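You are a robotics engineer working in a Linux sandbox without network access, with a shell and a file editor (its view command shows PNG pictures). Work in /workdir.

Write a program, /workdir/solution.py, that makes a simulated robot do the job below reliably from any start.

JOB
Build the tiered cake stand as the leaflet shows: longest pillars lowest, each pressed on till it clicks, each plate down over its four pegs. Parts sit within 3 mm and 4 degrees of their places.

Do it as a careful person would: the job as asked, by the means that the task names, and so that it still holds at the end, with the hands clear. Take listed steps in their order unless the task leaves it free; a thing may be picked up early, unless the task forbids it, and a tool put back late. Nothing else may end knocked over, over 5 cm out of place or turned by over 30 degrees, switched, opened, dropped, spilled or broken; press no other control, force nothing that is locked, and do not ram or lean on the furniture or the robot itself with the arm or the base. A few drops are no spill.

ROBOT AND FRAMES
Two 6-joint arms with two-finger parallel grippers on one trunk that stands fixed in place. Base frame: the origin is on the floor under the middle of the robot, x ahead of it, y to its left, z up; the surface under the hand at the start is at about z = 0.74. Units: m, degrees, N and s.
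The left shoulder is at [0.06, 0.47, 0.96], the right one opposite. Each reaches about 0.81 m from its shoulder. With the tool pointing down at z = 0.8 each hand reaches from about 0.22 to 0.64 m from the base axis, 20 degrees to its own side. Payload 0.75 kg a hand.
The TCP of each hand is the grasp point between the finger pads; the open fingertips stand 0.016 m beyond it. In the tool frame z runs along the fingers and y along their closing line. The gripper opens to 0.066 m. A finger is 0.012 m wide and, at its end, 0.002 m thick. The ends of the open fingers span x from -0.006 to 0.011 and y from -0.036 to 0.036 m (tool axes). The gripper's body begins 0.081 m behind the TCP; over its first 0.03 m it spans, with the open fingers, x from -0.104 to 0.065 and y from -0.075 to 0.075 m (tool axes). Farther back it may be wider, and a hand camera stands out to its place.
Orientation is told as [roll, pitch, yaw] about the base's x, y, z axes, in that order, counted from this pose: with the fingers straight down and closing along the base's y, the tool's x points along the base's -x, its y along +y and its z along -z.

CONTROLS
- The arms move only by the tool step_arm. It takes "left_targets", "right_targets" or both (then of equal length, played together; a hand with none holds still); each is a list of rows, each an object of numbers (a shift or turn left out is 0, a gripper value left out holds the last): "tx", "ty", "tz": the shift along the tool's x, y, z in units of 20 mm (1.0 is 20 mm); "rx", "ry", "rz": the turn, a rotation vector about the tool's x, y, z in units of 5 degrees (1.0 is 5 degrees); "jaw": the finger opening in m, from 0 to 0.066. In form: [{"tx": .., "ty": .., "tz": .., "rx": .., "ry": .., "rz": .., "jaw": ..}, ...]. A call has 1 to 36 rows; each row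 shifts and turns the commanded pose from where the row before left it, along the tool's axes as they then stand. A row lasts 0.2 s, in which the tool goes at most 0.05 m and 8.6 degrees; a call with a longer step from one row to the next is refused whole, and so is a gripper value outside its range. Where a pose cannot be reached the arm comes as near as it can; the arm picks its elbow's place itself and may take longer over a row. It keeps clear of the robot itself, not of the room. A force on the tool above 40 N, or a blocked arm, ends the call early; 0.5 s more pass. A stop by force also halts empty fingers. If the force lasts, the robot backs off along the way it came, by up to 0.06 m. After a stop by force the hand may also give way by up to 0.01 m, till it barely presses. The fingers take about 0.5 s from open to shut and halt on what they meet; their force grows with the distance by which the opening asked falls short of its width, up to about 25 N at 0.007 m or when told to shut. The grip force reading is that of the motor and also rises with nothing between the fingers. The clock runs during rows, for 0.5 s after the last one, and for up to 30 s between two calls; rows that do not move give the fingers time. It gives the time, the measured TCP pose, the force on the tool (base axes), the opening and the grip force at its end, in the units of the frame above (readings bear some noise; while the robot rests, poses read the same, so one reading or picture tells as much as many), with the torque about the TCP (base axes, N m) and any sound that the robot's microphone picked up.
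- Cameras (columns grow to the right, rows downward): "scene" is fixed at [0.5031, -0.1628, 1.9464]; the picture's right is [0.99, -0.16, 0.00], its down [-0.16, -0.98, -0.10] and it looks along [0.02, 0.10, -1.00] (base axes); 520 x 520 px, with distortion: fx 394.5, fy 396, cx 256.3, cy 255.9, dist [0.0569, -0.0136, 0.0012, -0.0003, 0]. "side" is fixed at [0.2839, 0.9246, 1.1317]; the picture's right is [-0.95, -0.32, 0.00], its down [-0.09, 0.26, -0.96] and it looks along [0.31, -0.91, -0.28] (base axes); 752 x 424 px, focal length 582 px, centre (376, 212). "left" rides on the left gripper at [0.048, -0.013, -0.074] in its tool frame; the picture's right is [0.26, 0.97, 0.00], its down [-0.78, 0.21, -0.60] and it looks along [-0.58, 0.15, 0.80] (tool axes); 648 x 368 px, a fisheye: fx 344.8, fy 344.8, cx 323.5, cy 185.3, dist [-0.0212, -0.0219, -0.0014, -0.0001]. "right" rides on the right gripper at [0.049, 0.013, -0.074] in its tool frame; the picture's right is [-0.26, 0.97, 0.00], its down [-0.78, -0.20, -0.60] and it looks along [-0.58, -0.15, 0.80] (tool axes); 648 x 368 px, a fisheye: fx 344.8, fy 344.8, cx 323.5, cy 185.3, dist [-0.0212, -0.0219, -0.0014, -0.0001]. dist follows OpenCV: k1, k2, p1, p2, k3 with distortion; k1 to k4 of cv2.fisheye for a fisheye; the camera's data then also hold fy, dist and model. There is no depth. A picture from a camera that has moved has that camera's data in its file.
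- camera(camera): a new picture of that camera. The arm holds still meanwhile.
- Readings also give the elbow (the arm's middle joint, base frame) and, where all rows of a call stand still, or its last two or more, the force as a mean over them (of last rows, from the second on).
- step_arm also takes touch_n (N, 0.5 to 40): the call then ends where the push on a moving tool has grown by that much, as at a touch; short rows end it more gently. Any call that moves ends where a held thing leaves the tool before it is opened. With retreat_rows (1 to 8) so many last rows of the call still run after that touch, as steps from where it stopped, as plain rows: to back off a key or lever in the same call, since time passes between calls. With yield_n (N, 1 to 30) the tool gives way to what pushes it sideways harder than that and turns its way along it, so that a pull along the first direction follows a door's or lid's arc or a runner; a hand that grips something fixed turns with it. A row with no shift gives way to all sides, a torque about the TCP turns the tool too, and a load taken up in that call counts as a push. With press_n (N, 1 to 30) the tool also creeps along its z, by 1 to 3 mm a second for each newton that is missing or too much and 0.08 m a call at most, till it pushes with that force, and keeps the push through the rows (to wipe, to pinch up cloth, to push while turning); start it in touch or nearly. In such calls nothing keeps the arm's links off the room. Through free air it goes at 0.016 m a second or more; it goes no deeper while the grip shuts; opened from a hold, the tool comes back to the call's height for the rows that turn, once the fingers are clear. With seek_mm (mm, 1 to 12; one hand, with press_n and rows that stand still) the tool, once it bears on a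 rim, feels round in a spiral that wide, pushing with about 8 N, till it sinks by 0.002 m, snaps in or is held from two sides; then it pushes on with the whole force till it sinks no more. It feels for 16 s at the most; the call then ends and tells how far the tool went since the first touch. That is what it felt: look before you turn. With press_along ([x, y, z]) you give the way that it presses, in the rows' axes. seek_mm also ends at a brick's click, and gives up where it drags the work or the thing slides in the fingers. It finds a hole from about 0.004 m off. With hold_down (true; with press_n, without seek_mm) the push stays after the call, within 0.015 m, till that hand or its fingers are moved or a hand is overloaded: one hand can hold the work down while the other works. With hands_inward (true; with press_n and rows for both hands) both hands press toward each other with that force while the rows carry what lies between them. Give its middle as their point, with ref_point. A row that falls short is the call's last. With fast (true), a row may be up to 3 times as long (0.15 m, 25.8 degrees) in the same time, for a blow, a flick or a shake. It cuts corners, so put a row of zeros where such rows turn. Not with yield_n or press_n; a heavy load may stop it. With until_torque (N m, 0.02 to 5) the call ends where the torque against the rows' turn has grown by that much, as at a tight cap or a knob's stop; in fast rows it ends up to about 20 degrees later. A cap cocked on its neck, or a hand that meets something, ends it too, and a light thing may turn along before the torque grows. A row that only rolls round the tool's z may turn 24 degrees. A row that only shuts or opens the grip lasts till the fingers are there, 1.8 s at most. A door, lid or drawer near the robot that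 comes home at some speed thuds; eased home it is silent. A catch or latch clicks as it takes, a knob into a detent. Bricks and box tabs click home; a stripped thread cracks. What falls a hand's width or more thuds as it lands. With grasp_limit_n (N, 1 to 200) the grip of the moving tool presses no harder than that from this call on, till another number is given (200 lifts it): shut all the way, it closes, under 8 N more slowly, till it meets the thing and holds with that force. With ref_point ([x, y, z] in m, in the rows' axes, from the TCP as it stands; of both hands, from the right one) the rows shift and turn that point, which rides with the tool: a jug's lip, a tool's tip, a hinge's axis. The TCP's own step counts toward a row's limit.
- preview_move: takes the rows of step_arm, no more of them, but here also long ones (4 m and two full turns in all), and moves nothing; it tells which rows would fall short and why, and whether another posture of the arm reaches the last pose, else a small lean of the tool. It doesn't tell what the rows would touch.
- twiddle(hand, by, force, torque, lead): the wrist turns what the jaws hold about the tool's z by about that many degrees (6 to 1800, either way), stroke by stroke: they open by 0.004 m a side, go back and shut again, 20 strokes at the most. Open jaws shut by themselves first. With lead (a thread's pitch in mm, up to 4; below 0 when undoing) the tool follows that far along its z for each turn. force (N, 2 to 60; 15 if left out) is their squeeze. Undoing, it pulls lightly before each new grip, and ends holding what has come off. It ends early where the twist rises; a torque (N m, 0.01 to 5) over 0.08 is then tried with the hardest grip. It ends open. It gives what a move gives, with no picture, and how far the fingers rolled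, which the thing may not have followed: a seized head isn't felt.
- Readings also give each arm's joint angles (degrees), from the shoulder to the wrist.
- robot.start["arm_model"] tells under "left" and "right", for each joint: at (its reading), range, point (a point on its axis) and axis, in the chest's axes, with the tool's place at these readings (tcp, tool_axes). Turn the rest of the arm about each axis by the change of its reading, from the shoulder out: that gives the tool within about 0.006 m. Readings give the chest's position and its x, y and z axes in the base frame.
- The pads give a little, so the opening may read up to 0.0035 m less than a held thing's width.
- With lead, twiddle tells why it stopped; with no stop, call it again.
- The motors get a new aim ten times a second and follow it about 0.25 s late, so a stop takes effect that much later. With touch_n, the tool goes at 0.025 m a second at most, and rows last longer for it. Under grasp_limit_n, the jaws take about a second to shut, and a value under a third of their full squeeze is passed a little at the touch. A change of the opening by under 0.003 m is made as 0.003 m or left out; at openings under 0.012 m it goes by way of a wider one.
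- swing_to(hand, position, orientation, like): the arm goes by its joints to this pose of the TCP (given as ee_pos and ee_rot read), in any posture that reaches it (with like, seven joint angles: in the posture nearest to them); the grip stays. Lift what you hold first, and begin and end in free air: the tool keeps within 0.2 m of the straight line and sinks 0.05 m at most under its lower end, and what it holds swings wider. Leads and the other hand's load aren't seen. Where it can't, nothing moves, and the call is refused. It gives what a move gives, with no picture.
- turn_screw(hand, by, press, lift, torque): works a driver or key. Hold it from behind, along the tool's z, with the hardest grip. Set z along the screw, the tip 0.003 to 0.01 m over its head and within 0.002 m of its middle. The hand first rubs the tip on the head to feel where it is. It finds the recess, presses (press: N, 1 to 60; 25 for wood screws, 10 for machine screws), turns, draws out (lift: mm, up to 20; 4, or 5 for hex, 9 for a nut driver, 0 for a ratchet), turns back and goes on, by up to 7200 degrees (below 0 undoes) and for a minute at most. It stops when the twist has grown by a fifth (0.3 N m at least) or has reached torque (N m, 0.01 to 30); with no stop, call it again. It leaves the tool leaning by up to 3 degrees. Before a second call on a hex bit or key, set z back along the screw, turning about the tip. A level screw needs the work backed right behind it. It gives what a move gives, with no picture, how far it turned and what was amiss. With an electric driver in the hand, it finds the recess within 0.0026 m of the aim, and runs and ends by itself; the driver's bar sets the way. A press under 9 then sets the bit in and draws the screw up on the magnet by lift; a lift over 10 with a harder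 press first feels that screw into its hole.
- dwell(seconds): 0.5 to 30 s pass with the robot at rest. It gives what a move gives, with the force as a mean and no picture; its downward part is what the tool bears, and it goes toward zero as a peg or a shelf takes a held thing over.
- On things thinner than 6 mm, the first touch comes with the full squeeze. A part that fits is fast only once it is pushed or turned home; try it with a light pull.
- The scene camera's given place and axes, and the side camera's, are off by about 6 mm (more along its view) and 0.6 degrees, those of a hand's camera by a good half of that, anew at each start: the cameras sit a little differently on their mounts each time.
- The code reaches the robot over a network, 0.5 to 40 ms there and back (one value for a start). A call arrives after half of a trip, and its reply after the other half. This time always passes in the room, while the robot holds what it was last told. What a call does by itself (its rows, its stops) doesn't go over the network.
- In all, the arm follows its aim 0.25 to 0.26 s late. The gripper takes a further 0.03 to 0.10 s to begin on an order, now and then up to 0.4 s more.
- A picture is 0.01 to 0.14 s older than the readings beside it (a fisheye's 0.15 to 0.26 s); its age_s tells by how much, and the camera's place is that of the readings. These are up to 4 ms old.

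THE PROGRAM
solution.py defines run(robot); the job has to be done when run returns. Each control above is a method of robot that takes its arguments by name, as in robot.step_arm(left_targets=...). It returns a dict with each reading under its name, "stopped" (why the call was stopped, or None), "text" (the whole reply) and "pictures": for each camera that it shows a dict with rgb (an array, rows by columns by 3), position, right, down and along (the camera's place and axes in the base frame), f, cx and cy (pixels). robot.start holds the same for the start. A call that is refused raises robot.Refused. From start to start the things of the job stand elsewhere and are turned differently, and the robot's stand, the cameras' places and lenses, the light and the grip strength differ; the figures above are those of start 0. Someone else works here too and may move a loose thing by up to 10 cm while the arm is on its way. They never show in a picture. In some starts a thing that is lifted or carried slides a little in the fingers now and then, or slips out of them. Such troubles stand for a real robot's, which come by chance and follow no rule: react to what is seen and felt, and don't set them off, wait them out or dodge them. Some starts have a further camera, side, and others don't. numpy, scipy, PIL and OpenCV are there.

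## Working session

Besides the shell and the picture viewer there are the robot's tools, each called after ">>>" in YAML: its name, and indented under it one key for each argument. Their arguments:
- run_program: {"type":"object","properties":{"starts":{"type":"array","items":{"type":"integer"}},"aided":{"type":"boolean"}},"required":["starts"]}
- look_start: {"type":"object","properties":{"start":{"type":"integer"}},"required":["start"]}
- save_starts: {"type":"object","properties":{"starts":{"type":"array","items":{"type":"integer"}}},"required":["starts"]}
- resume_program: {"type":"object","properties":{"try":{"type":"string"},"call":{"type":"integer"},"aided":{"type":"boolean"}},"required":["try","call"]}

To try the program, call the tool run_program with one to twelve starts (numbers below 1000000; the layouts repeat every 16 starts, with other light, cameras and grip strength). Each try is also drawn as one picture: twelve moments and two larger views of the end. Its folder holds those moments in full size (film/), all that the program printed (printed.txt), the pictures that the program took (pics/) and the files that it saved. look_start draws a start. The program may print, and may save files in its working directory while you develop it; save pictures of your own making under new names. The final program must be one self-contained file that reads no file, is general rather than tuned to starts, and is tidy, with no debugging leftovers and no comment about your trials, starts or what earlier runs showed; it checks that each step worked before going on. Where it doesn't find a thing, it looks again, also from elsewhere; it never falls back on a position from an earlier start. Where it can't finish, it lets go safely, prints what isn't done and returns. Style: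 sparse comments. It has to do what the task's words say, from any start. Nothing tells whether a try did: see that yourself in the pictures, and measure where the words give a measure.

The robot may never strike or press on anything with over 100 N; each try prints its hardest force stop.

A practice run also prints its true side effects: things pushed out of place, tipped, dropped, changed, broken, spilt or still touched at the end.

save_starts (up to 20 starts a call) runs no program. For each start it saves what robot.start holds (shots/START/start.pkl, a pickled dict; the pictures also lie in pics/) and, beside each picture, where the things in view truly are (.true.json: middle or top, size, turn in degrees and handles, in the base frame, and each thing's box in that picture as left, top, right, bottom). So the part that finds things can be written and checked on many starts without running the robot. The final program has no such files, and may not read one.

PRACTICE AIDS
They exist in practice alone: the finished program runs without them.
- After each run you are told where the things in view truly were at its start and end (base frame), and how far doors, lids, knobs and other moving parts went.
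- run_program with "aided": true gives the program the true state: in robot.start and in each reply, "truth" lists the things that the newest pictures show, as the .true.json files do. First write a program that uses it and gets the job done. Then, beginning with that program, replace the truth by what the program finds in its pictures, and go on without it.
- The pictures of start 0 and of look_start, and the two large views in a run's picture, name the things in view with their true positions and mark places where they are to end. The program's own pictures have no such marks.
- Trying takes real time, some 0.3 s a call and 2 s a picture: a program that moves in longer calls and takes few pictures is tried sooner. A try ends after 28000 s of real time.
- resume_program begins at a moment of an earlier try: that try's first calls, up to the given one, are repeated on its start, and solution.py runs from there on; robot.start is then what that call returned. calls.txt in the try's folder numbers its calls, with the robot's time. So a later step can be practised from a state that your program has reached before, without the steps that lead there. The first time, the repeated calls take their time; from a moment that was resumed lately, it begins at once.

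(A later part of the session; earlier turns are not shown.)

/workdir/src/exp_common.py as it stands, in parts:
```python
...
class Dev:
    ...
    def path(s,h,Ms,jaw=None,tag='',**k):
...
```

```bash
cd /workdir; cut -c1-190 runs/004_start4/printed.txt | head -56; python3 -c "
import pickle,cv2,numpy as np
L=pickle.load(open('runs/004_start4/log.pkl','rb'))
C=[l for l in L if l['name']=='camera']
print(sum(l['dt'] for l in L), np.mean([l['dt'] for l in C]))
ims=[l['r']['pictures']['right']['rgb'] for l in C if 'right' in l['r']['pictures']]
print(len(ims), C[0]['r'].keys())
sel=[ims[i] for i in (0,1,2,14,15,16,17,18,36)]
cv2.imwrite('v/a.png',np.vstack([np.hstack(sel[3*k:3*k+3]) for k in range(3)])[:,:,::-1])
im=[l['r']['pictures']['side']['rgb'] for l in C if 'side' in l['r']['pictures']][0]
cv2.imwrite('v/b.png',cv2.resize(im,None,fx=2,fy=2,interpolation=cv2.INTER_CUBIC)[:,:,::-1])
"
```

```text
pose0 5.1 pos [ 0.5139 -0.3226  0.8953] err mm [0.6 1.1 4. ] dq [-0.32 -0.3  -0.33  1.01  0.28 -0.22] F [0.5, 0.3, 2.5] o 0.066 None 
pose1 8.2 pos [ 0.3617 -0.0226  0.9392] err mm [-1.6 -0.1  2.1] dq [ 0.09 -0.34  0.25  0.16  0.06 -0.4 ] F [-6.7, -11.2, -3.6] o 0.066 None 
pose2 9.2 pos [0.3629 0.0127 0.906 ] err mm [-2.2 -1.5  3.8] dq [-0.02 -0.39 -0.11  0.47  0.94 -0.34] F [-6.7, -11.0, -1.0] o 0.066 None 
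pose3 11.9 pos [ 0.431  -0.2758  0.8936] err mm [-0.5  2.3 -5.2] dq [ 0.04  1.08 -0.64  0.79  0.48 -0.25] F [8.4, 3.4, -0.7] o 0.066 None 
pose4 14.6 pos [ 0.4551 -0.149   0.9292] err mm [-2.  -1.2  2.6] dq [-0.16 -0.57  0.51  0.6   0.09 -0.17] F [-7.5, -5.8, -1.3] o 0.066 None 
pose5 15.9 pos [ 0.3913 -0.129   0.8976] err mm [ 1.7  1.2 -8. ] dq [-0.27  1.46 -0.84  0.55  0.29 -0.55] F [6.9, 5.7, -1.7] o 0.066 None 
pose6 17.6 pos [ 0.4068 -0.2896  0.8842] err mm [ 0.6  5.2 -5.3] dq [ 0.2   1.48 -0.93  1.18  0.31 -0.89] F [6.4, 2.7, -2.1] o 0.066 None 
pose7 20.2 pos [ 0.4418 -0.1216  0.8926] err mm [-1.2 -1.5  0.8] dq [-0.17 -0.26  0.27  0.45  0.21 -0.  ] F [-5.4, -5.2, -0.8] o 0.066 None 
pose8 22.4 pos [ 0.3475 -0.0302  0.9064] err mm [-0.7  0.5  2.2] dq [-0.04 -0.29  0.02  0.53  0.05 -0.52] F [-5.0, -7.1, -0.9] o 0.066 None 
pose9 25.4 pos [ 0.4803 -0.3103  0.9807] err mm [-0.8  0.4 -1.7] dq [-0.29 -0.03  0.32  0.7  -0.17  0.22] F [-9.4, -4.8, -2.2] o 0.066 None 
pose10 27.7 pos [ 0.3588 -0.1111  0.9019] err mm [-1.3 -1.6 -5.8] dq [-0.11  0.68  0.06  0.26  0.4  -0.73] F [6.0, 6.2, -0.9] o 0.066 None 
pose11 29.2 pos [ 0.4581 -0.1077  0.9579] err mm [-1.7  0.2  0.7] dq [-0.08 -0.47  0.77  0.46 -0.23  0.08] F [-8.9, -8.7, -3.1] o 0.066 None 
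pose12 32.0 pos [ 0.4649 -0.3793  0.8713] err mm [-0.9  3.2 -9.3] dq [ 0.01  1.47 -0.28  1.15  0.13 -0.49] F [7.3, 1.3, -1.9] o 0.066 None 
pose13 34.9 pos [ 0.4235 -0.0597  0.8919] err mm [-2.6  0.6 -0.1] dq [ 0.03 -0.6   1.03  0.65 -0.72 -0.59] F [-6.9, -8.4, -0.7] o 0.066 None 
pose14 42.1 pos [ 0.4934 -0.043   0.9998] err mm [-0.8  0.3  6.5] dq [-0.04 -0.41 -0.4  -0.08  0.55 -0.08] F [0.8, 1.0, 3.3] o 0.066 None 
pose15 45.0 pos [ 0.6007 -0.3665  0.9269] err mm [  0.8   0.9 -13. ] dq [-0.2   1.79 -0.34  1.18  0.27 -0.97] F [9.4, -0.3, -2.3] o 0.066 None 
pose16 47.9 pos [ 0.5578 -0.0857  0.924 ] err mm [-4.7  0.5 -2.4] dq [ 0.05 -0.25  0.78  0.67  0.19 -0.55] F [-7.8, -4.3, 1.1] o 0.066 None 
pose17 49.2 pos [0.5316 0.0106 0.8913] err mm [-1.7 -0.   0.2] dq [-0.14 -0.16  0.37  1.02  0.03 -0.36] F [-10.1, -8.2, -0.4] o 0.066 None 
pose18 52.4 pos [ 0.5526 -0.3076  0.977 ] err mm [ 0.7  1.8 -8.9] dq [ 0.01  1.17 -0.1   0.83  0.12 -0.34] F [8.6, 1.7, -0.3] o 0.066 None 
pose19 55.9 pos [0.4813 0.0453 0.9009] err mm [-5.7  0.3 -1.7] dq [ 0.38 -0.43  0.89  0.1   0.09  0.07] F [-8.4, -8.2, 0.9] o 0.066 None 
pose20 57.9 pos [ 0.5287 -0.0897  0.9184] err mm [ -0.8   0.5 -11.7] dq [-0.05  1.32 -0.11  0.78  0.33 -0.94] F [8.9, 3.8, -2.4] o 0.066 None 
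pose21 60.4 pos [ 0.5961 -0.2556  0.93  ] err mm [-0.4 -1.7 -2.4] dq [-0.6  -0.09  0.74  1.42 -0.53 -1.08] F [-8.3, -3.8, -1.5] o 0.066 None 
pose22 62.5 pos [ 0.578  -0.0585  0.8969] err mm [-1.3 -1.  -2.1] dq [-0.17  0.36 -0.42 -0.02  1.01 -0.19] F [-10.2, -4.5, 1.0] o 0.066 None 
pose23 64.7 pos [0.4604 0.0008 0.9356] err mm [ -0.3   1.6 -13.7] dq [-0.08  1.67 -0.59  1.01  0.51 -0.42] F [8.8, 7.5, -1.5] o 0.066 None 
pose24 67.8 pos [ 0.5466 -0.3304  0.9697] err mm [ 1.4  3.3 -9.5] dq [-0.08  1.51 -0.44  1.82  0.22 -1.29] F [8.2, 2.0, -0.9] o 0.066 None 
pose25 71.0 pos [ 0.4973 -0.014   0.9243] err mm [-2.3 -1.9 -0.6] dq [-0.1  -0.28  0.55  1.15  0.35 -1.29] F [-5.3, -5.3, 0.4] o 0.066 None 
pose26 72.3 pos [ 0.4853 -0.04    0.8955] err mm [  1.9  -0.  -11.3] dq [-0.1   1.43 -0.64 -0.04  0.08  0.05] F [6.7, 6.2, -4.6] o 0.066 None 
pose27 74.6 pos [ 0.5195 -0.272   0.9907] err mm [ 2.7  0.9 -7.7] dq [-0.29  1.32 -0.27  1.87  0.02 -1.44] F [8.2, 2.2, -1.4] o 0.066 None 
pose28 77.6 pos [0.4869 0.028  0.9227] err mm [-1.6 -0.1 -1.3] dq [-0.05 -0.19  0.65  0.6  -0.27 -0.25] F [-9.6, -8.9, -1.3] o 0.066 None 
pose29 78.9 pos [0.4894 0.0443 0.9113] err mm [-1.   1.4 -5.7] dq [-0.05  0.75 -0.42  0.74  0.09 -0.23] F [5.4, 7.1, 0.9] o 0.066 None 
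pose30 81.3 pos [ 0.4918 -0.2023  0.9417] err mm [ 0.7  2.9 -9.3] dq [ 0.19  1.51 -0.58  0.35  0.11  0.37] F [7.5, 3.6, -1.4] o 0.066 None 
pose31 83.4 pos [ 0.501  -0.0117  0.8942] err mm [-5.2 -2.  -1.4] dq [ 0.1  -0.64  1.19  0.38  0.19 -0.5 ] F [-6.7, -5.2, 1.5] o 0.066 None 
pose32 84.7 pos [ 0.4612 -0.0233  0.9552] err mm [  0.    1.9 -12.4] dq [ 0.2   1.2   0.14  0.54 -0.69 -0.33] F [6.4, 6.8, -1.7] o 0.066 None 
pose33 87.4 pos [ 0.5545 -0.2791  0.9146] err mm [ -1.2   2.3 -10. ] dq [-0.06  1.23 -0.27  1.49  0.5  -1.03] F [8.4, 2.7, -2.6] o 0.066 None 
pose34 90.1 pos [0.5147 0.0063 0.9075] err mm [-2.8 -0.  -2.2] dq [ 0.11 -0.27  0.92  0.56 -0.45 -0.48] F [-9.1, -7.1, -1.1] o 0.066 None 
pose35 91.2 pos [ 0.5205 -0.0335  0.9666] err mm [  3.    1.1 -14. ] dq [-0.04  1.72 -0.68  0.22 -0.02  0.03] F [9.3, 7.5, -1.3] o 0.066 None 
B 92.8 pos [0.497  0.0255 0.8706] err mm [2.  1.5 6.6] dq [-0.26 -0.23 -0.64  0.96  0.7  -1.22] F [1.7, 1.7, 2.2] o 0.066 None 
ax0 1 93.5 pos [0.4966 0.0244 0.8646] err mm [-0.4  0.4  0.6] dq [-0.11  0.   -0.12  0.8   0.22 -0.9 ] F [-5.2, -5.4, 2.3] o 0.066 None 
ax0 1 94.3 pos [0.4978 0.0247 0.864 ] err mm [-1.2  0.7  0. ] dq [ 0.05 -0.07  0.11  0.54  0.04 -0.69] F [-6.7, -5.2, 1.0] o 0.066 None 
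ax0 1 95.0 pos [0.4994 0.0244 0.8642] err mm [-1.6  0.4  0.2] dq [ 0.1  -0.14  0.24  0.58  0.06 -0.77] F [-7.0, -5.9, 0.8] o 0.066 None 
ax0 1 95.7 pos [0.5014 0.025  0.8636] err mm [-1.6  1.  -0.4] dq [ 0.15 -0.02  0.18  0.62 -0.03 -0.76] F [-7.0, -6.1, 1.3] o 0.066 None 
ax0 1 96.4 pos [0.5039 0.0242 0.8644] err mm [-1.1  0.2  0.4] dq [ 0.   -0.1   0.22  0.76 -0.02 -0.84] F [-6.9, -6.6, 2.0] o 0.066 None 
ax0 -1 97.1 pos [0.5039 0.0242 0.8644] err mm [0.9 0.2 0.4] dq [-0.15  0.18 -0.32  0.52  0.27 -0.66] F [-1.4, -1.2, 0.7] o 0.066 None 
ax0 -1 97.8 pos [0.5038 0.0244 0.8643] err mm [2.8 0.4 0.3] dq [-0.2   0.46 -0.86  0.28  0.56 -0.47] F [2.6, 2.2, 1.0] o 0.066 None 
ax0 -1 98.6 pos [0.5008 0.0244 0.8606] err mm [ 1.8  0.4 -3.4] dq [-0.15  0.73 -0.79  0.24  0.44 -0.29] F [4.3, 3.1, 1.0] o 0.066 None 
ax0 -1 99.3 pos [0.4973 0.0236 0.856 ] err mm [ 0.3 -0.4 -8. ] dq [-0.21  1.   -0.52  0.4   0.42 -0.4 ] F [6.5, 5.0, -2.2] o 0.066 None 
ax0 -1 100.1 pos [0.4953 0.024  0.854 ] err mm [  0.3   0.  -10. ] dq [-0.16  1.27 -0.74  0.16  0.5  -0.22] F [6.6, 6.2, -2.3] o 0.066 None 
ax1 1 100.8 pos [0.4946 0.0235 0.8528] err mm [ -0.4  -2.5 -11.2] dq [-0.22  1.01  0.07  0.77  0.31 -0.86] F [0.0, 0.2, -1.2] o 0.066 None 
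ax1 1 101.6 pos [0.4934 0.0248 0.8533] err mm [ -1.6  -3.2 -10.7] dq [-0.18  0.64  0.38  0.58  0.22 -0.69] F [-2.6, -2.7, -1.6] o 0.066 None 
ax1 1 102.3 pos [0.4941 0.0279 0.8573] err mm [-0.9 -2.1 -6.7] dq [-0.14  0.37  0.3   0.4   0.02 -0.43] F [-4.8, -4.8, -0.2] o 0.066 None 
ax1 1 103.0 pos [0.4943 0.0298 0.8596] err mm [-0.7 -2.2 -4.4] dq [-0.09  0.1   0.43  0.51 -0.09 -0.66] F [-6.0, -5.4, -0.1] o 0.066 None 
ax1 1 103.7 pos [0.4958 0.0326 0.8643] err mm [ 0.8 -1.4  0.3] dq [-0.15 -0.17  0.16  0.31  0.   -0.29] F [-6.3, -6.4, 2.0] o 0.066 None 
ax1 -1 104.4 pos [0.4954 0.0337 0.865 ] err mm [0.4 1.7 1. ] dq [ 0.01  0.1  -0.37  0.41  0.11 -0.56] F [1.0, 2.0, 1.4] o 0.066 None 
ax1 -1 105.2 pos [0.4936 0.0327 0.8623] err mm [-1.4  2.7 -1.7] dq [ 0.16  0.47 -0.5   0.5   0.22 -0.53] F [3.7, 3.8, 0.2] o 0.066 None 
ax1 -1 105.9 pos [0.4926 0.0298 0.858 ] err mm [-2.4  1.8 -6. ] dq [ 0.12  0.74 -0.32  0.48  0.32 -0.59] F [5.8, 5.5, -1.1] o 0.066 None 
ax1 -1 106.7 pos [0.4932 0.0283 0.8568] err mm [-1.8  2.3 -7.2] dq [ 0.18  0.91 -0.63  0.37  0.41 -0.36] F [5.8, 4.6, -0.9] o 0.066 None 
185.10504794120789 1.6677680248167457
40 dict_keys(['stopped', 'text', 'taken', 'truth', 'pictures'])
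```

View /workdir/v/a.png

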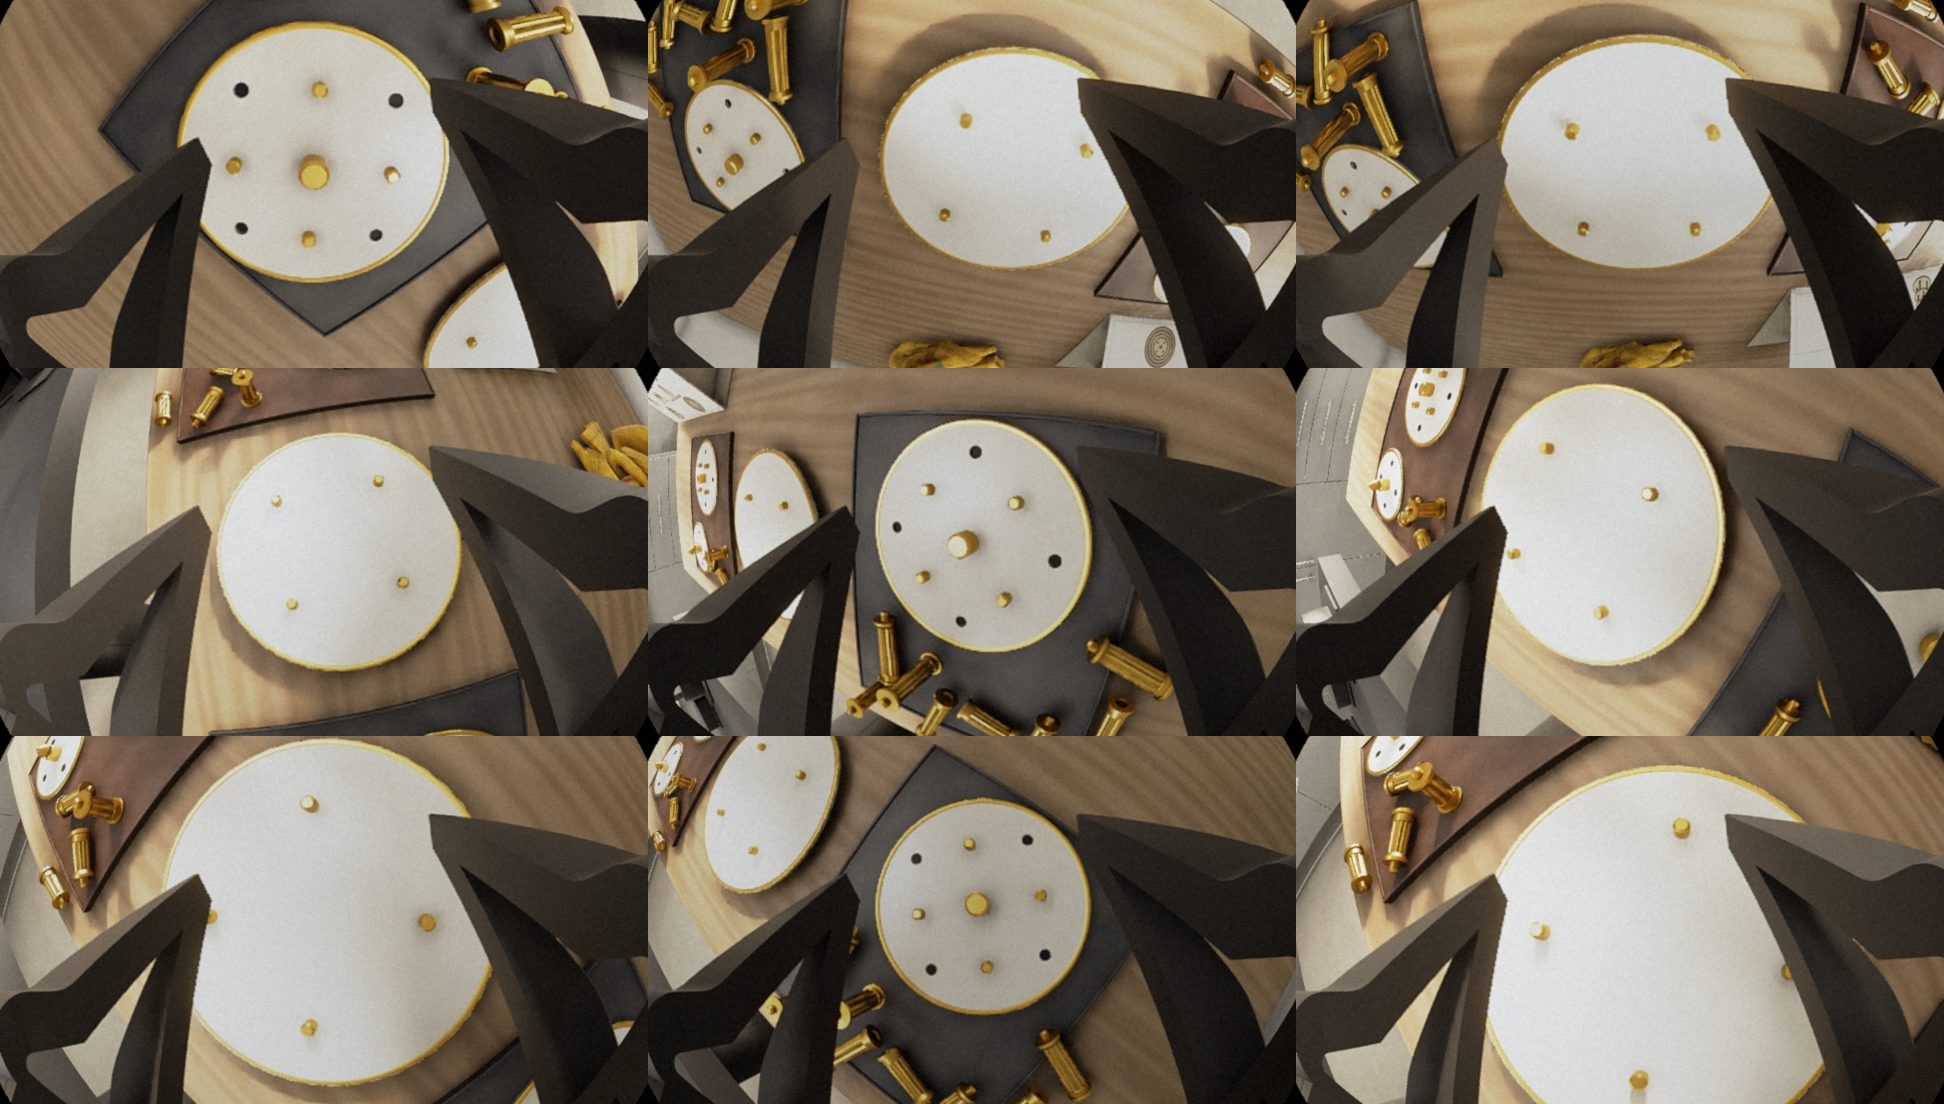

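View /workdir/v/b.png

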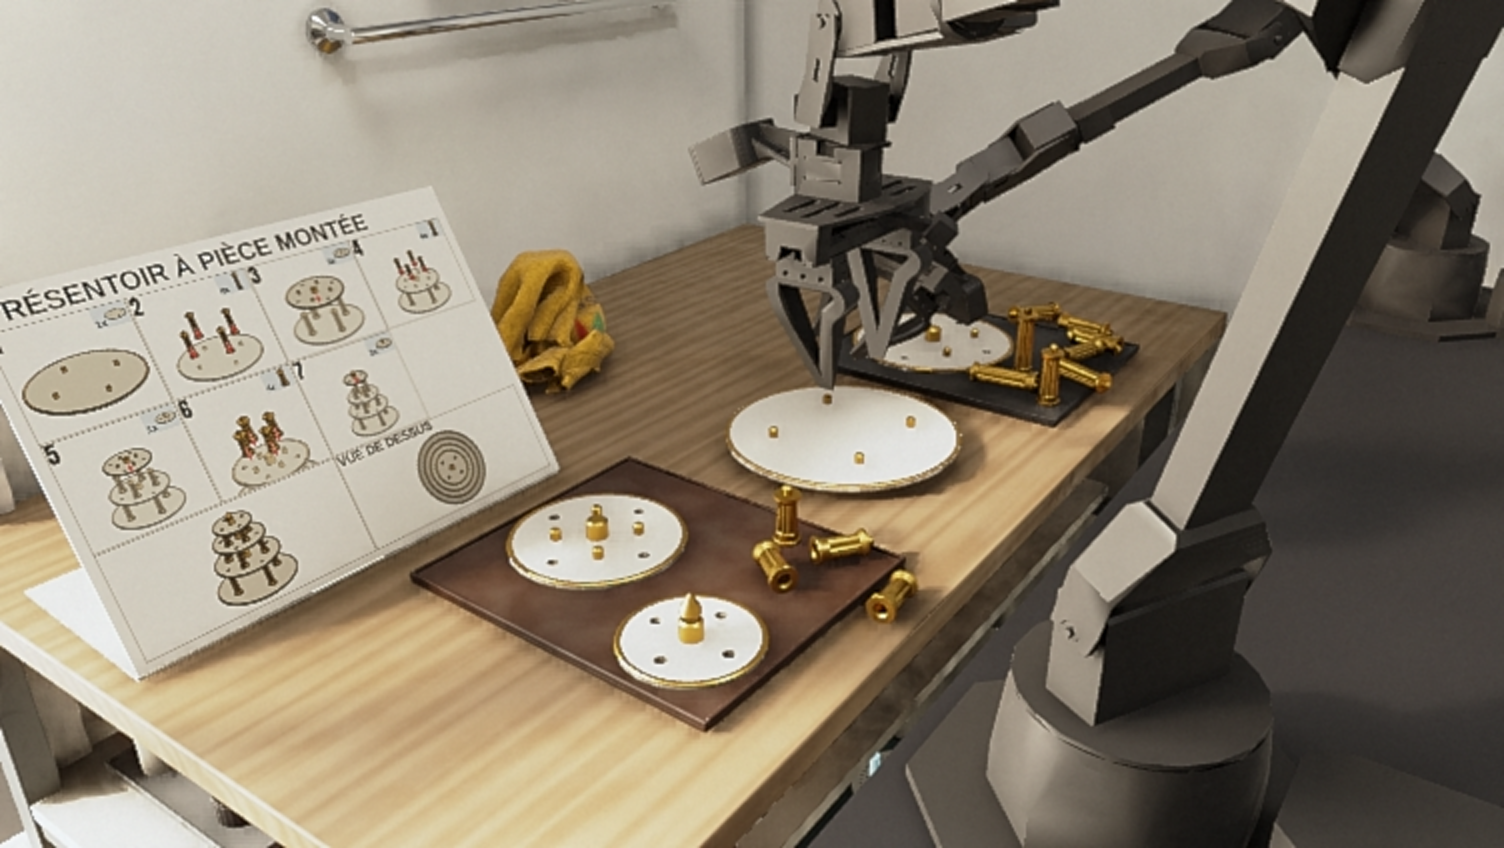

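```bash
cd /workdir; cat > /tmp/t.py <<'EOF'
import pickle,cv2,numpy as np
S=[pickle.load(open(f'shots/{i}/start.pkl','rb')) for i in range(16)]
rows=[]
for i,c in ((1,'left'),(5,'left'),(7,'left'),(3,'right'),(6,'right')):
    im=S[i]['pictures'][c]['rgb']; f=im.astype(np.float32)
    R,G,B=f[...,0],f[...,1],f[...,2]
    a=(G-B)/(G+10); b=((R+G)/2-B)/((R+G)/2+10)
    g=lambda x:cv2.applyColorMap(np.clip(x*255,0,255).astype(np.uint8),cv2.COLORMAP_TURBO)[:,:,::-1]
    rows.append(np.hstack([im,g(a),g(b)])[:260])
cv2.imwrite('v/a.png',np.vstack(rows)[:,:,::-1])
EOF
python3 /tmp/t.py
```

```text
(no output)
```

View /workdir/v/a.png

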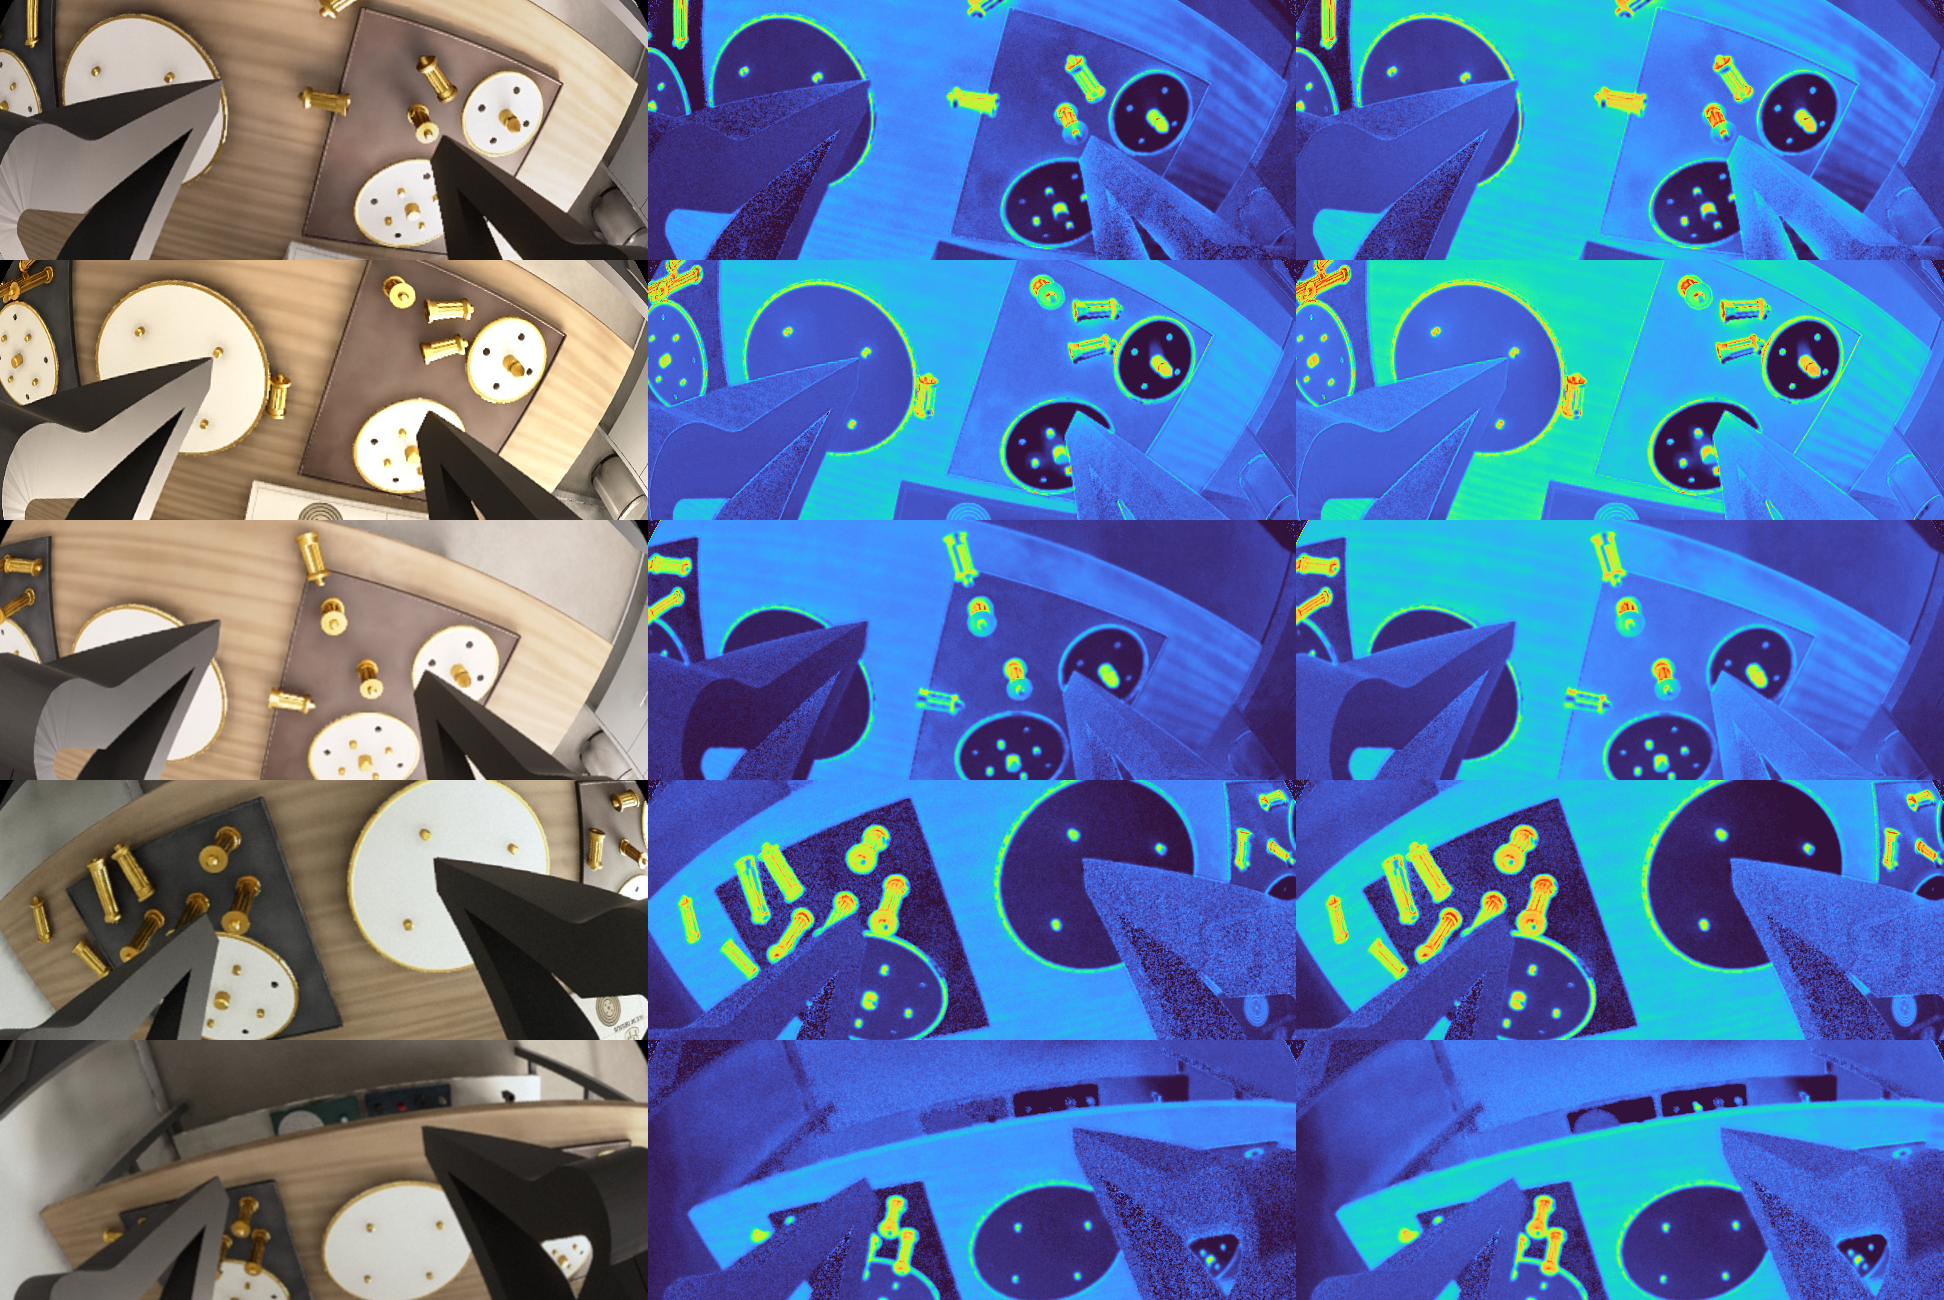

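```bash
cd /workdir; cat > /tmp/t.py <<'EOF'
import pickle,cv2,numpy as np
L=pickle.load(open('runs/004_start4/log.pkl','rb'))
ims=[l['r']['pictures']['right']['rgb'] for l in L if l['name']=='camera' and 'right' in l['r']['pictures']]
z=lambda im,x,y,w,h,k: cv2.resize(im[y:y+h,x:x+w],None,fx=k,fy=k,interpolation=cv2.INTER_CUBIC)
a=np.hstack([z(ims[0],440,0,160,110,6),z(ims[15],190,30,160,110,6)])
b=np.hstack([z(ims[15],330,120,160,110,6),z(ims[17],20,20,160,110,6)])
cv2.imwrite('v/a.png',np.vstack([a,b])[:,:,::-1])
print([l['r']['truth'] for l in L if l['name']=='camera'][0])
EOF
python3 /tmp/t.py | cut -c1-600
```

```text
[{'name': 'cake stand base', 'centre': [0.495, 0.024, 0.754], 'size': [0.24, 0.24, 0.028], 'yaw': -91.0, 'tilt': 0, 'foot_top_z': [0.74, 0.768]}, {'name': 'large cake plate', 'centre': [0.545, -0.275, 0.759], 'size': [0.196, 0.196, 0.022], 'yaw': -90.0, 'tilt': 0, 'foot_top_z': [0.748, 0.77]}, {'name': 'medium cake plate', 'centre': [0.566, 0.318, 0.759], 'size': [0.156, 0.156, 0.022], 'yaw': -92.0, 'tilt': 0, 'foot_top_z': [0.748, 0.77]}, {'name': 'small cake plate', 'centre': [0.407, 0.39, 0.77], 'size': [0.116, 0.116, 0.044], 'yaw': -92.0, 'tilt': 0, 'foot_top_z': [0.748, 0.792]}, {'name': 
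```

View /workdir/v/a.png

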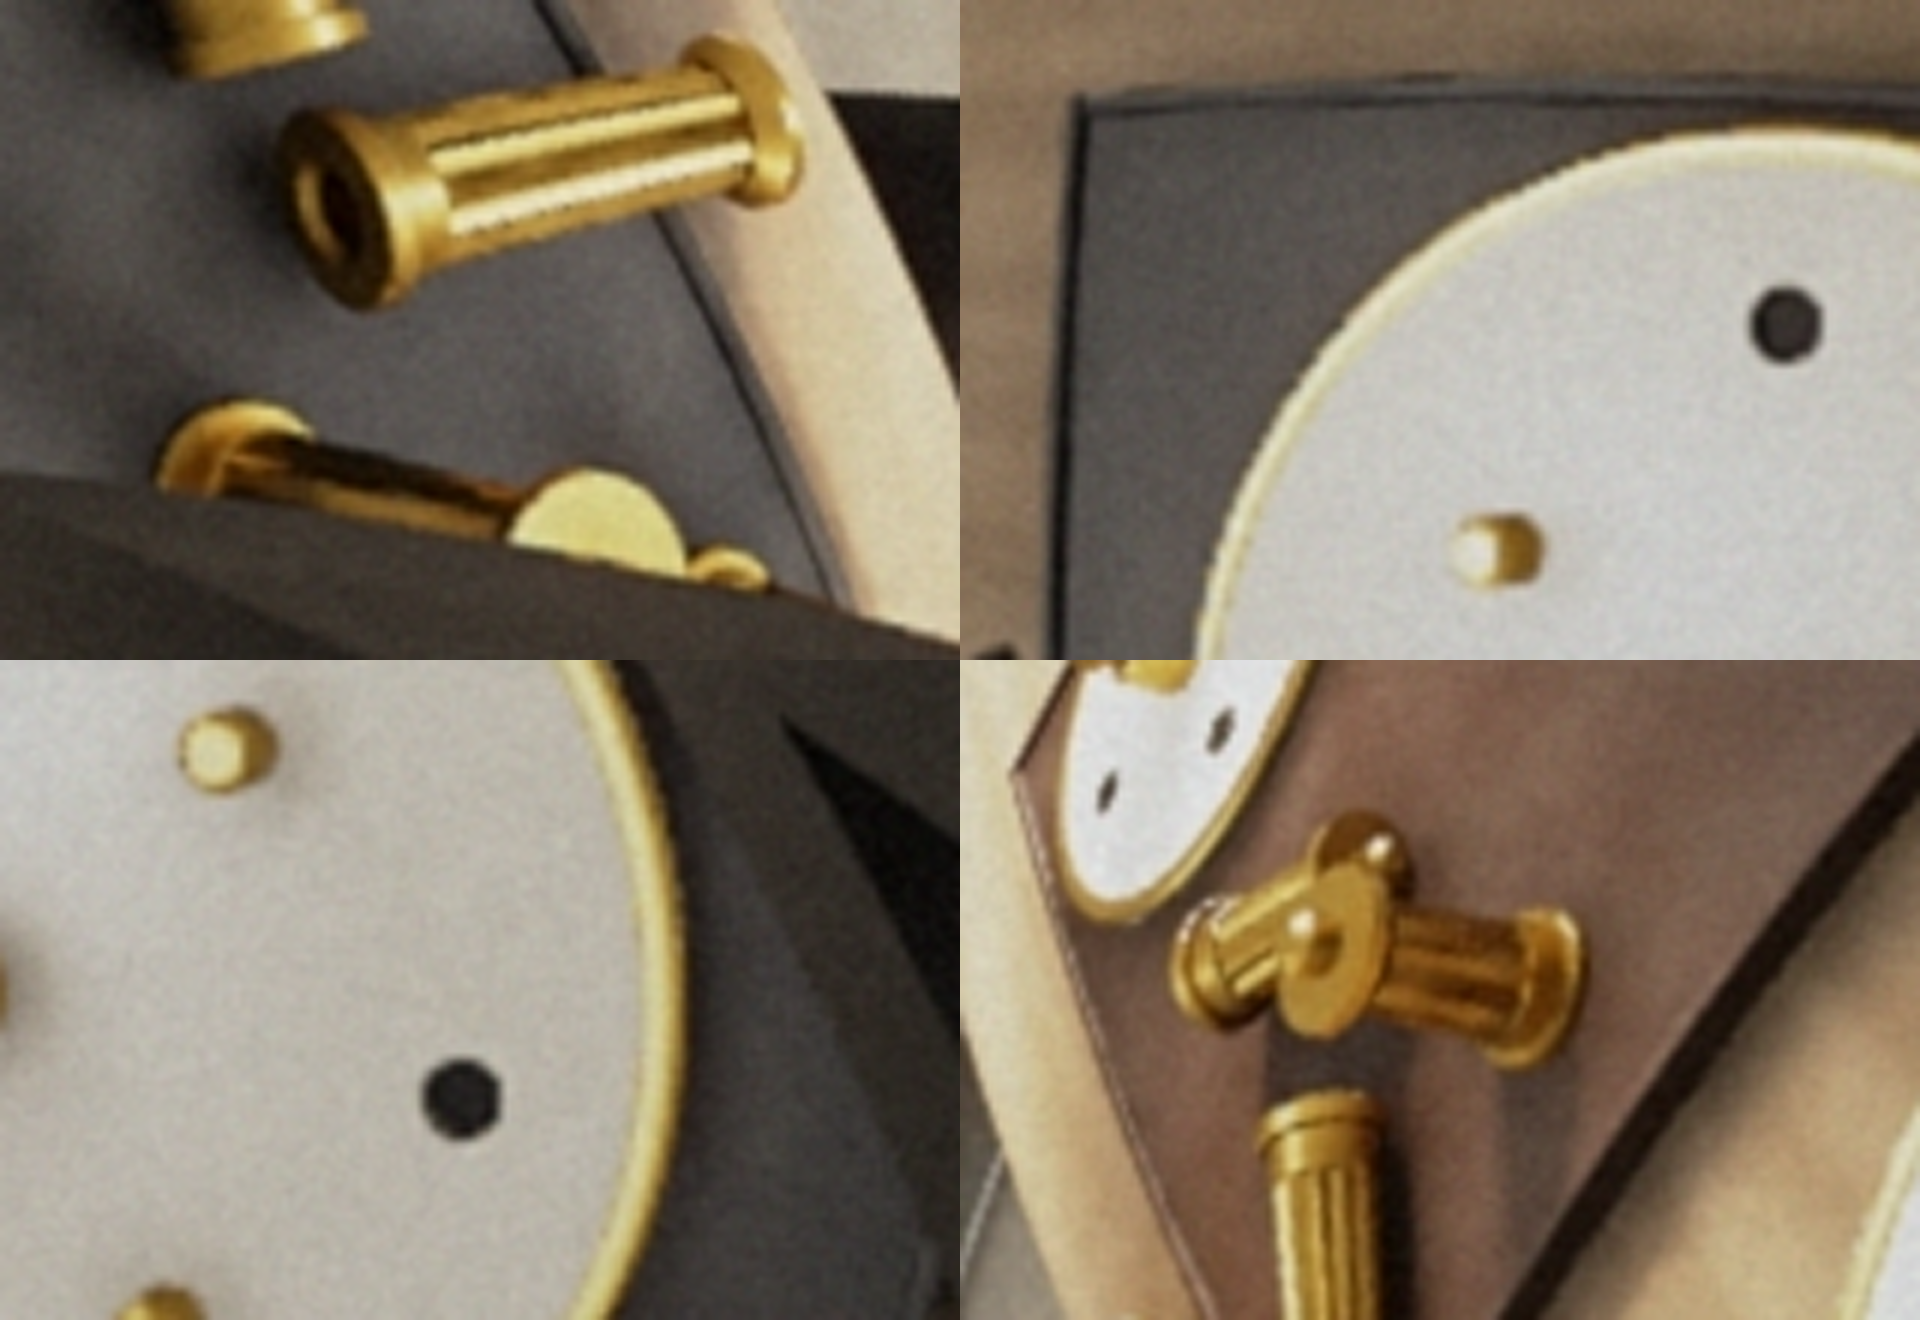

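```bash
cd /workdir; cat > src/camlib.py <<'EOF'
import numpy as np, cv2
from scipy import ndimage as ndi
class Cam:
    def __init__(s,p):
        s.rgb=p['rgb']; s.f=np.array([p['f'],p.get('fy',p['f'])]); s.c=np.array([p['cx'],p['cy']],float)
        s.k=np.array(p.get('dist',[0]*5),float); s.fish=p.get('model')=='fisheye'
        R=np.array([p['right'],p['down'],p['along']],float).T; u,_,v=np.linalg.svd(R)
        s.M=np.eye(4); s.M[:3,:3]=u@v; s.M[:3,3]=p['position']
    def pix(s,X):
        X=np.asarray(X,float); k=s.k
        if s.fish:
            r=np.hypot(X[...,0],X[...,1])+1e-12; t=np.arctan2(r,X[...,2]); tt=np.minimum(t,1.35)**2
            d=t*(1+tt*(k[0]+tt*(k[1]+tt*(k[2]+tt*k[3]))))
            return X[...,:2]*(d/r)[...,None]*s.f+s.c
        x=X[...,0]/X[...,2]; y=X[...,1]/X[...,2]; r=x*x+y*y; g=1+r*(k[0]+r*(k[1]+r*k[4]))
        return np.stack([x*g+2*k[2]*x*y+k[3]*(r+2*x*x),y*g+k[2]*(r+2*y*y)+2*k[3]*x*y],-1)*s.f+s.c
    def ray(s,uv):
        m=(np.asarray(uv,float)-s.c)/s.f; k=s.k
        if s.fish:
            d=np.linalg.norm(m,axis=-1)+1e-12; t=d.copy()
            for _ in range(8):
                tt=np.minimum(t,1.35)**2; t=d/(1+tt*(k[0]+tt*(k[1]+tt*(k[2]+tt*k[3]))))
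            return np.concatenate([m*(np.sin(t)/d)[...,None],np.cos(t)[...,None]],-1)
        v=np.concatenate([m,np.ones_like(m[...,:1])],-1)
        for _ in range(6): v[...,:2]+=m-(s.pix(v)-s.c)/s.f
        return v/np.linalg.norm(v,axis=-1,keepdims=True)
    def proj(s,X,M=None):
        M=s.M if M is None else M
        return s.pix((np.asarray(X)-M[:3,3])@M[:3,:3])
    def onz(s,uv,z,M=None):
        M=s.M if M is None else M
        d=s.ray(uv)@M[:3,:3].T
        return M[:3,3]+d*((z-M[2,3])/d[...,2])[...,None]
EOF
cat > /tmp/cal1.py <<'EOF'
import sys; sys.path.insert(0,'src')
from kin import *; from camlib import *
import pickle
from scipy.optimize import least_squares
np.set_printoptions(precision=4,suppress=True,linewidth=200)
def samp(a,p): return ndi.map_coordinates(a,[p[...,1],p[...,0]],order=1,mode='nearest')
def feats(c,centre):
    f=c.rgb.astype(np.float32); G=f[...,1]; B=f[...,2]; ch=cv2.GaussianBlur(G-B,(0,0),0.7); Y=cv2.GaussianBlur(f.mean(2),(0,0),0.7); ra=ch/(cv2.GaussianBlur(G,(0,0),0.7)+10)
    u=c.proj(centre); x,y=int(u[0]),int(u[1]); patch=np.s_[max(0,y-40):y+40,max(0,x-40):x+40]
    w=np.percentile(Y[patch],70); r0=np.median(ra[patch][Y[patch]>=w])
    m=(ra<r0+0.07)&(Y>0.65*w); m=ndi.binary_opening(m,iterations=1)
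    lab,n=ndi.label(m); k=np.bincount(lab[patch].ravel())[1:].argmax()+1
    m=lab==k; full=ndi.binary_fill_holes(m)
    cs,_=cv2.findContours(full.astype(np.uint8),cv2.RETR_EXTERNAL,cv2.CHAIN_APPROX_NONE); P=max(cs,key=len)[:,0].astype(float)
    t=np.roll(P,-4,0)-np.roll(P,4,0); t/=np.linalg.norm(t,axis=1)[:,None]+1e-9; nrm=np.stack([-t[:,1],t[:,0]],1)
    if np.mean(np.sum(nrm*(P-P.mean(0)),1))<0: nrm=-nrm
    s=np.arange(-5,7,0.25); pr=samp(ch,P[:,None]+nrm[:,None]*s[:,None]); pb=samp(cv2.GaussianBlur(B,(0,0),0.6),P[:,None]+nrm[:,None]*s[:,None])
    rim=[]
    for i in range(0,len(P),4):
        if pr[i].max()-pr[i][0]<45 or not(4<P[i,0]<643 and 4<P[i,1]<363): continue
        j=pr[i].argmax(); hl=(pb[i][:4].mean()+pb[i][j])/2; k=np.argmax(pb[i]<hl)
        if k==0: continue
        rim.append(P[i]+nrm[i]*(s[k-1]+0.25*(pb[i][k-1]-hl)/(pb[i][k-1]-pb[i][k])))
    lab,n=ndi.label(full&~m); blobs=[]
    for k in range(1,n+1):
        b=lab==k
        if b.sum()<12: continue
        big=ndi.binary_dilation(b,iterations=2); ring=ndi.binary_dilation(b,iterations=4)&~big&m
        yy,xx=np.nonzero(big)
        if np.percentile(ch[b],80)>30:
            wt=np.clip((ch[big]-np.median(ch[ring]))/50,0,1); kind='g'
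        else: wt=np.clip((np.median(Y[ring])-Y[big])/(np.median(Y[ring])-Y[b].min())-.1,0,.8); kind='h'
        blobs.append((kind,np.array([xx@wt,yy@wt])/wt.sum(),b.sum()))
    return np.array(rim),blobs
if __name__=='__main__':
  L=pickle.load(open('runs/004_start4/log.pkl','rb'))
  tr={t['name']:t for t in [l for l in L if l['name']=='camera'][0]['r']['truth']}
  D=[]
  for l in L:
    if l['tag']!='cal': continue
    c=Cam(l['r']['pictures']['right']); k=len(D)
    nm='large cake plate' if k<36 and k%3==0 else 'cake stand base'
    z=0.758 if 'base' in nm else 0.754
    ce=np.array(tr[nm]['centre']); ce[2]=z
    rim,bl=feats(c,ce)
    r=np.linalg.norm(c.onz(rim,z)[:,:2]-ce[:2],axis=1)
    A=c.onz(rim,z)[:,:2]; so=np.linalg.lstsq(np.c_[2*A,np.ones(len(A))],(A**2).sum(1),rcond=None)[0]; rad=np.sqrt(so[2]+so[:2]@so[:2])
    print(k,nm[:5],len(rim),(so[:2]-ce[:2])*1e3,round(rad,4),[(b[0],int(np.linalg.norm(c.onz(b[1],z+(0.005 if b[0]=='g' else 0))[:2]-so[:2])*1e3)) for b in bl])
    D.append(dict(cam=c,nm=nm,rim=rim,bl=bl,ce=ce,yaw=tr[nm]['yaw'],last=l['last'],cmd=l['cmd'],c2=so[:2]))
  pickle.dump(D,open('/tmp/D.pkl','wb'))
EOF
python3 /tmp/cal1.py
```

```text
0 large 150 [-4.1147  1.4699] 0.0965 [('g', 56), ('h', 75), ('h', 73), ('g', 2), ('g', 57), ('g', 53), ('h', 73), ('h', 74), ('g', 55)]
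1 cake  83 [-18.486   9.456] 0.117 [('g', 73), ('g', 72), ('g', 71), ('g', 71)]
2 cake  81 [-14.7321   6.751 ] 0.1154 [('g', 73), ('g', 71), ('h', 90), ('g', 67), ('g', 70), ('h', 83)]
3 large 80 [-7.6177 -1.4342] 0.0962 [('h', 74), ('g', 56), ('g', 55), ('g', 0), ('h', 71), ('h', 74), ('g', 51), ('g', 53), ('h', 68)]
4 cake  116 [-6.1137 16.608 ] 0.1254 [('g', 78), ('g', 80), ('g', 75), ('g', 76)]
5 cake  84 [-6.1458  5.94  ] 0.1225 [('g', 75), ('g', 78), ('g', 73), ('g', 75)]
6 large 72 [-6.0559 -4.0801] 0.0964 [('h', 75), ('g', 56), ('g', 56), ('h', 71), ('g', 0), ('h', 74), ('g', 50), ('g', 52), ('h', 66)]
7 cake  106 [-3.5924 15.2358] 0.125 [('g', 78), ('g', 78), ('g', 76), ('g', 75)]
8 cake  73 [-10.2983  -1.9102] 0.1164 [('g', 73), ('g', 73), ('g', 69), ('h', 102), ('g', 70)]
9 large 105 [-11.4644   8.0566] 0.0954 [('h', 72), ('g', 55), ('h', 74), ('g', 53), ('g', 2), ('g', 56), ('h', 74), ('g', 55), ('h', 72)]
10 cake  83 [-6.1043  8.9949] 0.1211 [('g', 75), ('g', 73), ('g', 76), ('g', 76)]
11 cake  119 [-11.5195   6.4122] 0.122 [('g', 75), ('g', 78), ('g', 73), ('g', 75)]
12 large 108 [ 0.6098 -2.3029] 0.0993 [('h', 77), ('g', 57), ('h', 73), ('g', 57), ('g', 4), ('g', 54), ('h', 76), ('g', 58), ('h', 76)]
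13 cake  131 [-14.1839   5.1443] 0.116 [('g', 72), ('h', 102), ('g', 71), ('g', 74)]
14 cake  84 [ 3.9873 15.9234] 0.1246 [('g', 77), ('g', 73), ('g', 79), ('g', 78), ('h', 89)]
15 large 74 [6.9595 1.4604] 0.0998 [('h', 74), ('g', 56), ('g', 55), ('h', 79), ('g', 2), ('h', 75), ('g', 60), ('g', 57), ('h', 77)]
16 cake  82 [-1.5354 16.3604] 0.1266 [('g', 77), ('g', 82), ('g', 76), ('g', 79)]
17 cake  95 [-0.303   1.9837] 0.118 [('g', 78), ('h', 63), ('h', 93), ('h', 105), ('g', 74)]
18 large 144 [4.7669 5.1402] 0.0984 [('h', 74), ('g', 56), ('h', 76), ('g', 56), ('g', 1), ('g', 57), ('h', 75), ('g', 57), ('h', 76)]
19 cake  142 [-4.1717  5.9912] 0.1185 [('g', 74), ('h', 94), ('h', 87), ('g', 76)]
20 cake  78 [ 9.5213 11.1246] 0.1285 [('g', 78), ('g', 84), ('g', 76), ('g', 81)]
21 large 132 [0.6728 0.4214] 0.0966 [('h', 74), ('g', 55), ('h', 74), ('g', 56), ('g', 2), ('g', 56), ('h', 73), ('g', 56), ('h', 74)]
22 cake  144 [-7.6075 26.4735] 0.1324 [('g', 79), ('g', 88), ('g', 78), ('g', 81)]
23 cake  135 [1.6201 9.2121] 0.1235 [('g', 76), ('g', 75), ('g', 77), ('g', 78)]
24 large 123 [5.3642 1.9229] 0.0978 [('h', 74), ('g', 56), ('g', 56), ('g', 1), ('h', 76), ('h', 75), ('g', 56), ('g', 57), ('h', 75)]
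25 cake  102 [0.9681 6.9716] 0.1221 [('g', 75), ('g', 77), ('g', 73), ('g', 76), ('h', 112)]
26 cake  118 [7.5263 6.0689] 0.1267 [('g', 77), ('g', 75), ('g', 81), ('h', 109), ('g', 79), ('h', 119), ('h', 117)]
27 large 105 [ 5.2007 -3.4434] 0.0975 [('h', 75), ('g', 56), ('h', 74), ('g', 56), ('g', 0), ('g', 56), ('h', 75), ('g', 57), ('h', 74)]
28 cake  128 [-6.657  13.4176] 0.1209 [('g', 75), ('g', 73), ('g', 76), ('g', 76)]
29 cake  139 [-0.5991  1.4743] 0.1178 [('g', 74), ('g', 72), ('h', 104), ('g', 75)]
30 large 84 [-4.8587  3.1967] 0.0951 [('h', 73), ('g', 55), ('g', 53), ('h', 72), ('g', 2), ('h', 73), ('g', 54), ('g', 55), ('h', 71)]
31 cake  104 [ 1.3914 10.5684] 0.1244 [('g', 76), ('g', 75), ('g', 79), ('h', 105), ('h', 98), ('h', 105), ('g', 78), ('h', 114)]
32 cake  112 [4.2501 9.9321] 0.1251 [('g', 77), ('g', 75), ('g', 78), ('g', 79)]
33 large 150 [3.8358 1.7786] 0.0979 [('h', 74), ('g', 56), ('h', 75), ('g', 57), ('g', 0), ('g', 56), ('h', 75), ('g', 57), ('h', 75)]
34 cake  95 [-4.4555 10.1545] 0.1226 [('g', 75), ('g', 75), ('g', 77), ('h', 86), ('h', 93), ('h', 99), ('h', 93), ('h', 105), ('g', 76)]
35 cake  86 [-0.3002 16.261 ] 0.1289 [('g', 78), ('g', 76), ('g', 83), ('g', 80)]
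36 cake  83 [ 0.5594 25.0467] 0.1119 [('g', 65), ('g', 56), ('h', 80), ('h', 77)]
37 cake  94 [ 6.48   17.6729] 0.1132 [('g', 64), ('h', 57), ('g', 64), ('h', 54)]
38 cake  99 [ 6.5763 16.8424] 0.1135 [('g', 65), ('g', 64), ('h', 50), ('h', 119)]
39 cake  93 [ 5.3421 19.5297] 0.1141 [('g', 65), ('g', 62), ('h', 56), ('h', 76), ('h', 118)]
```

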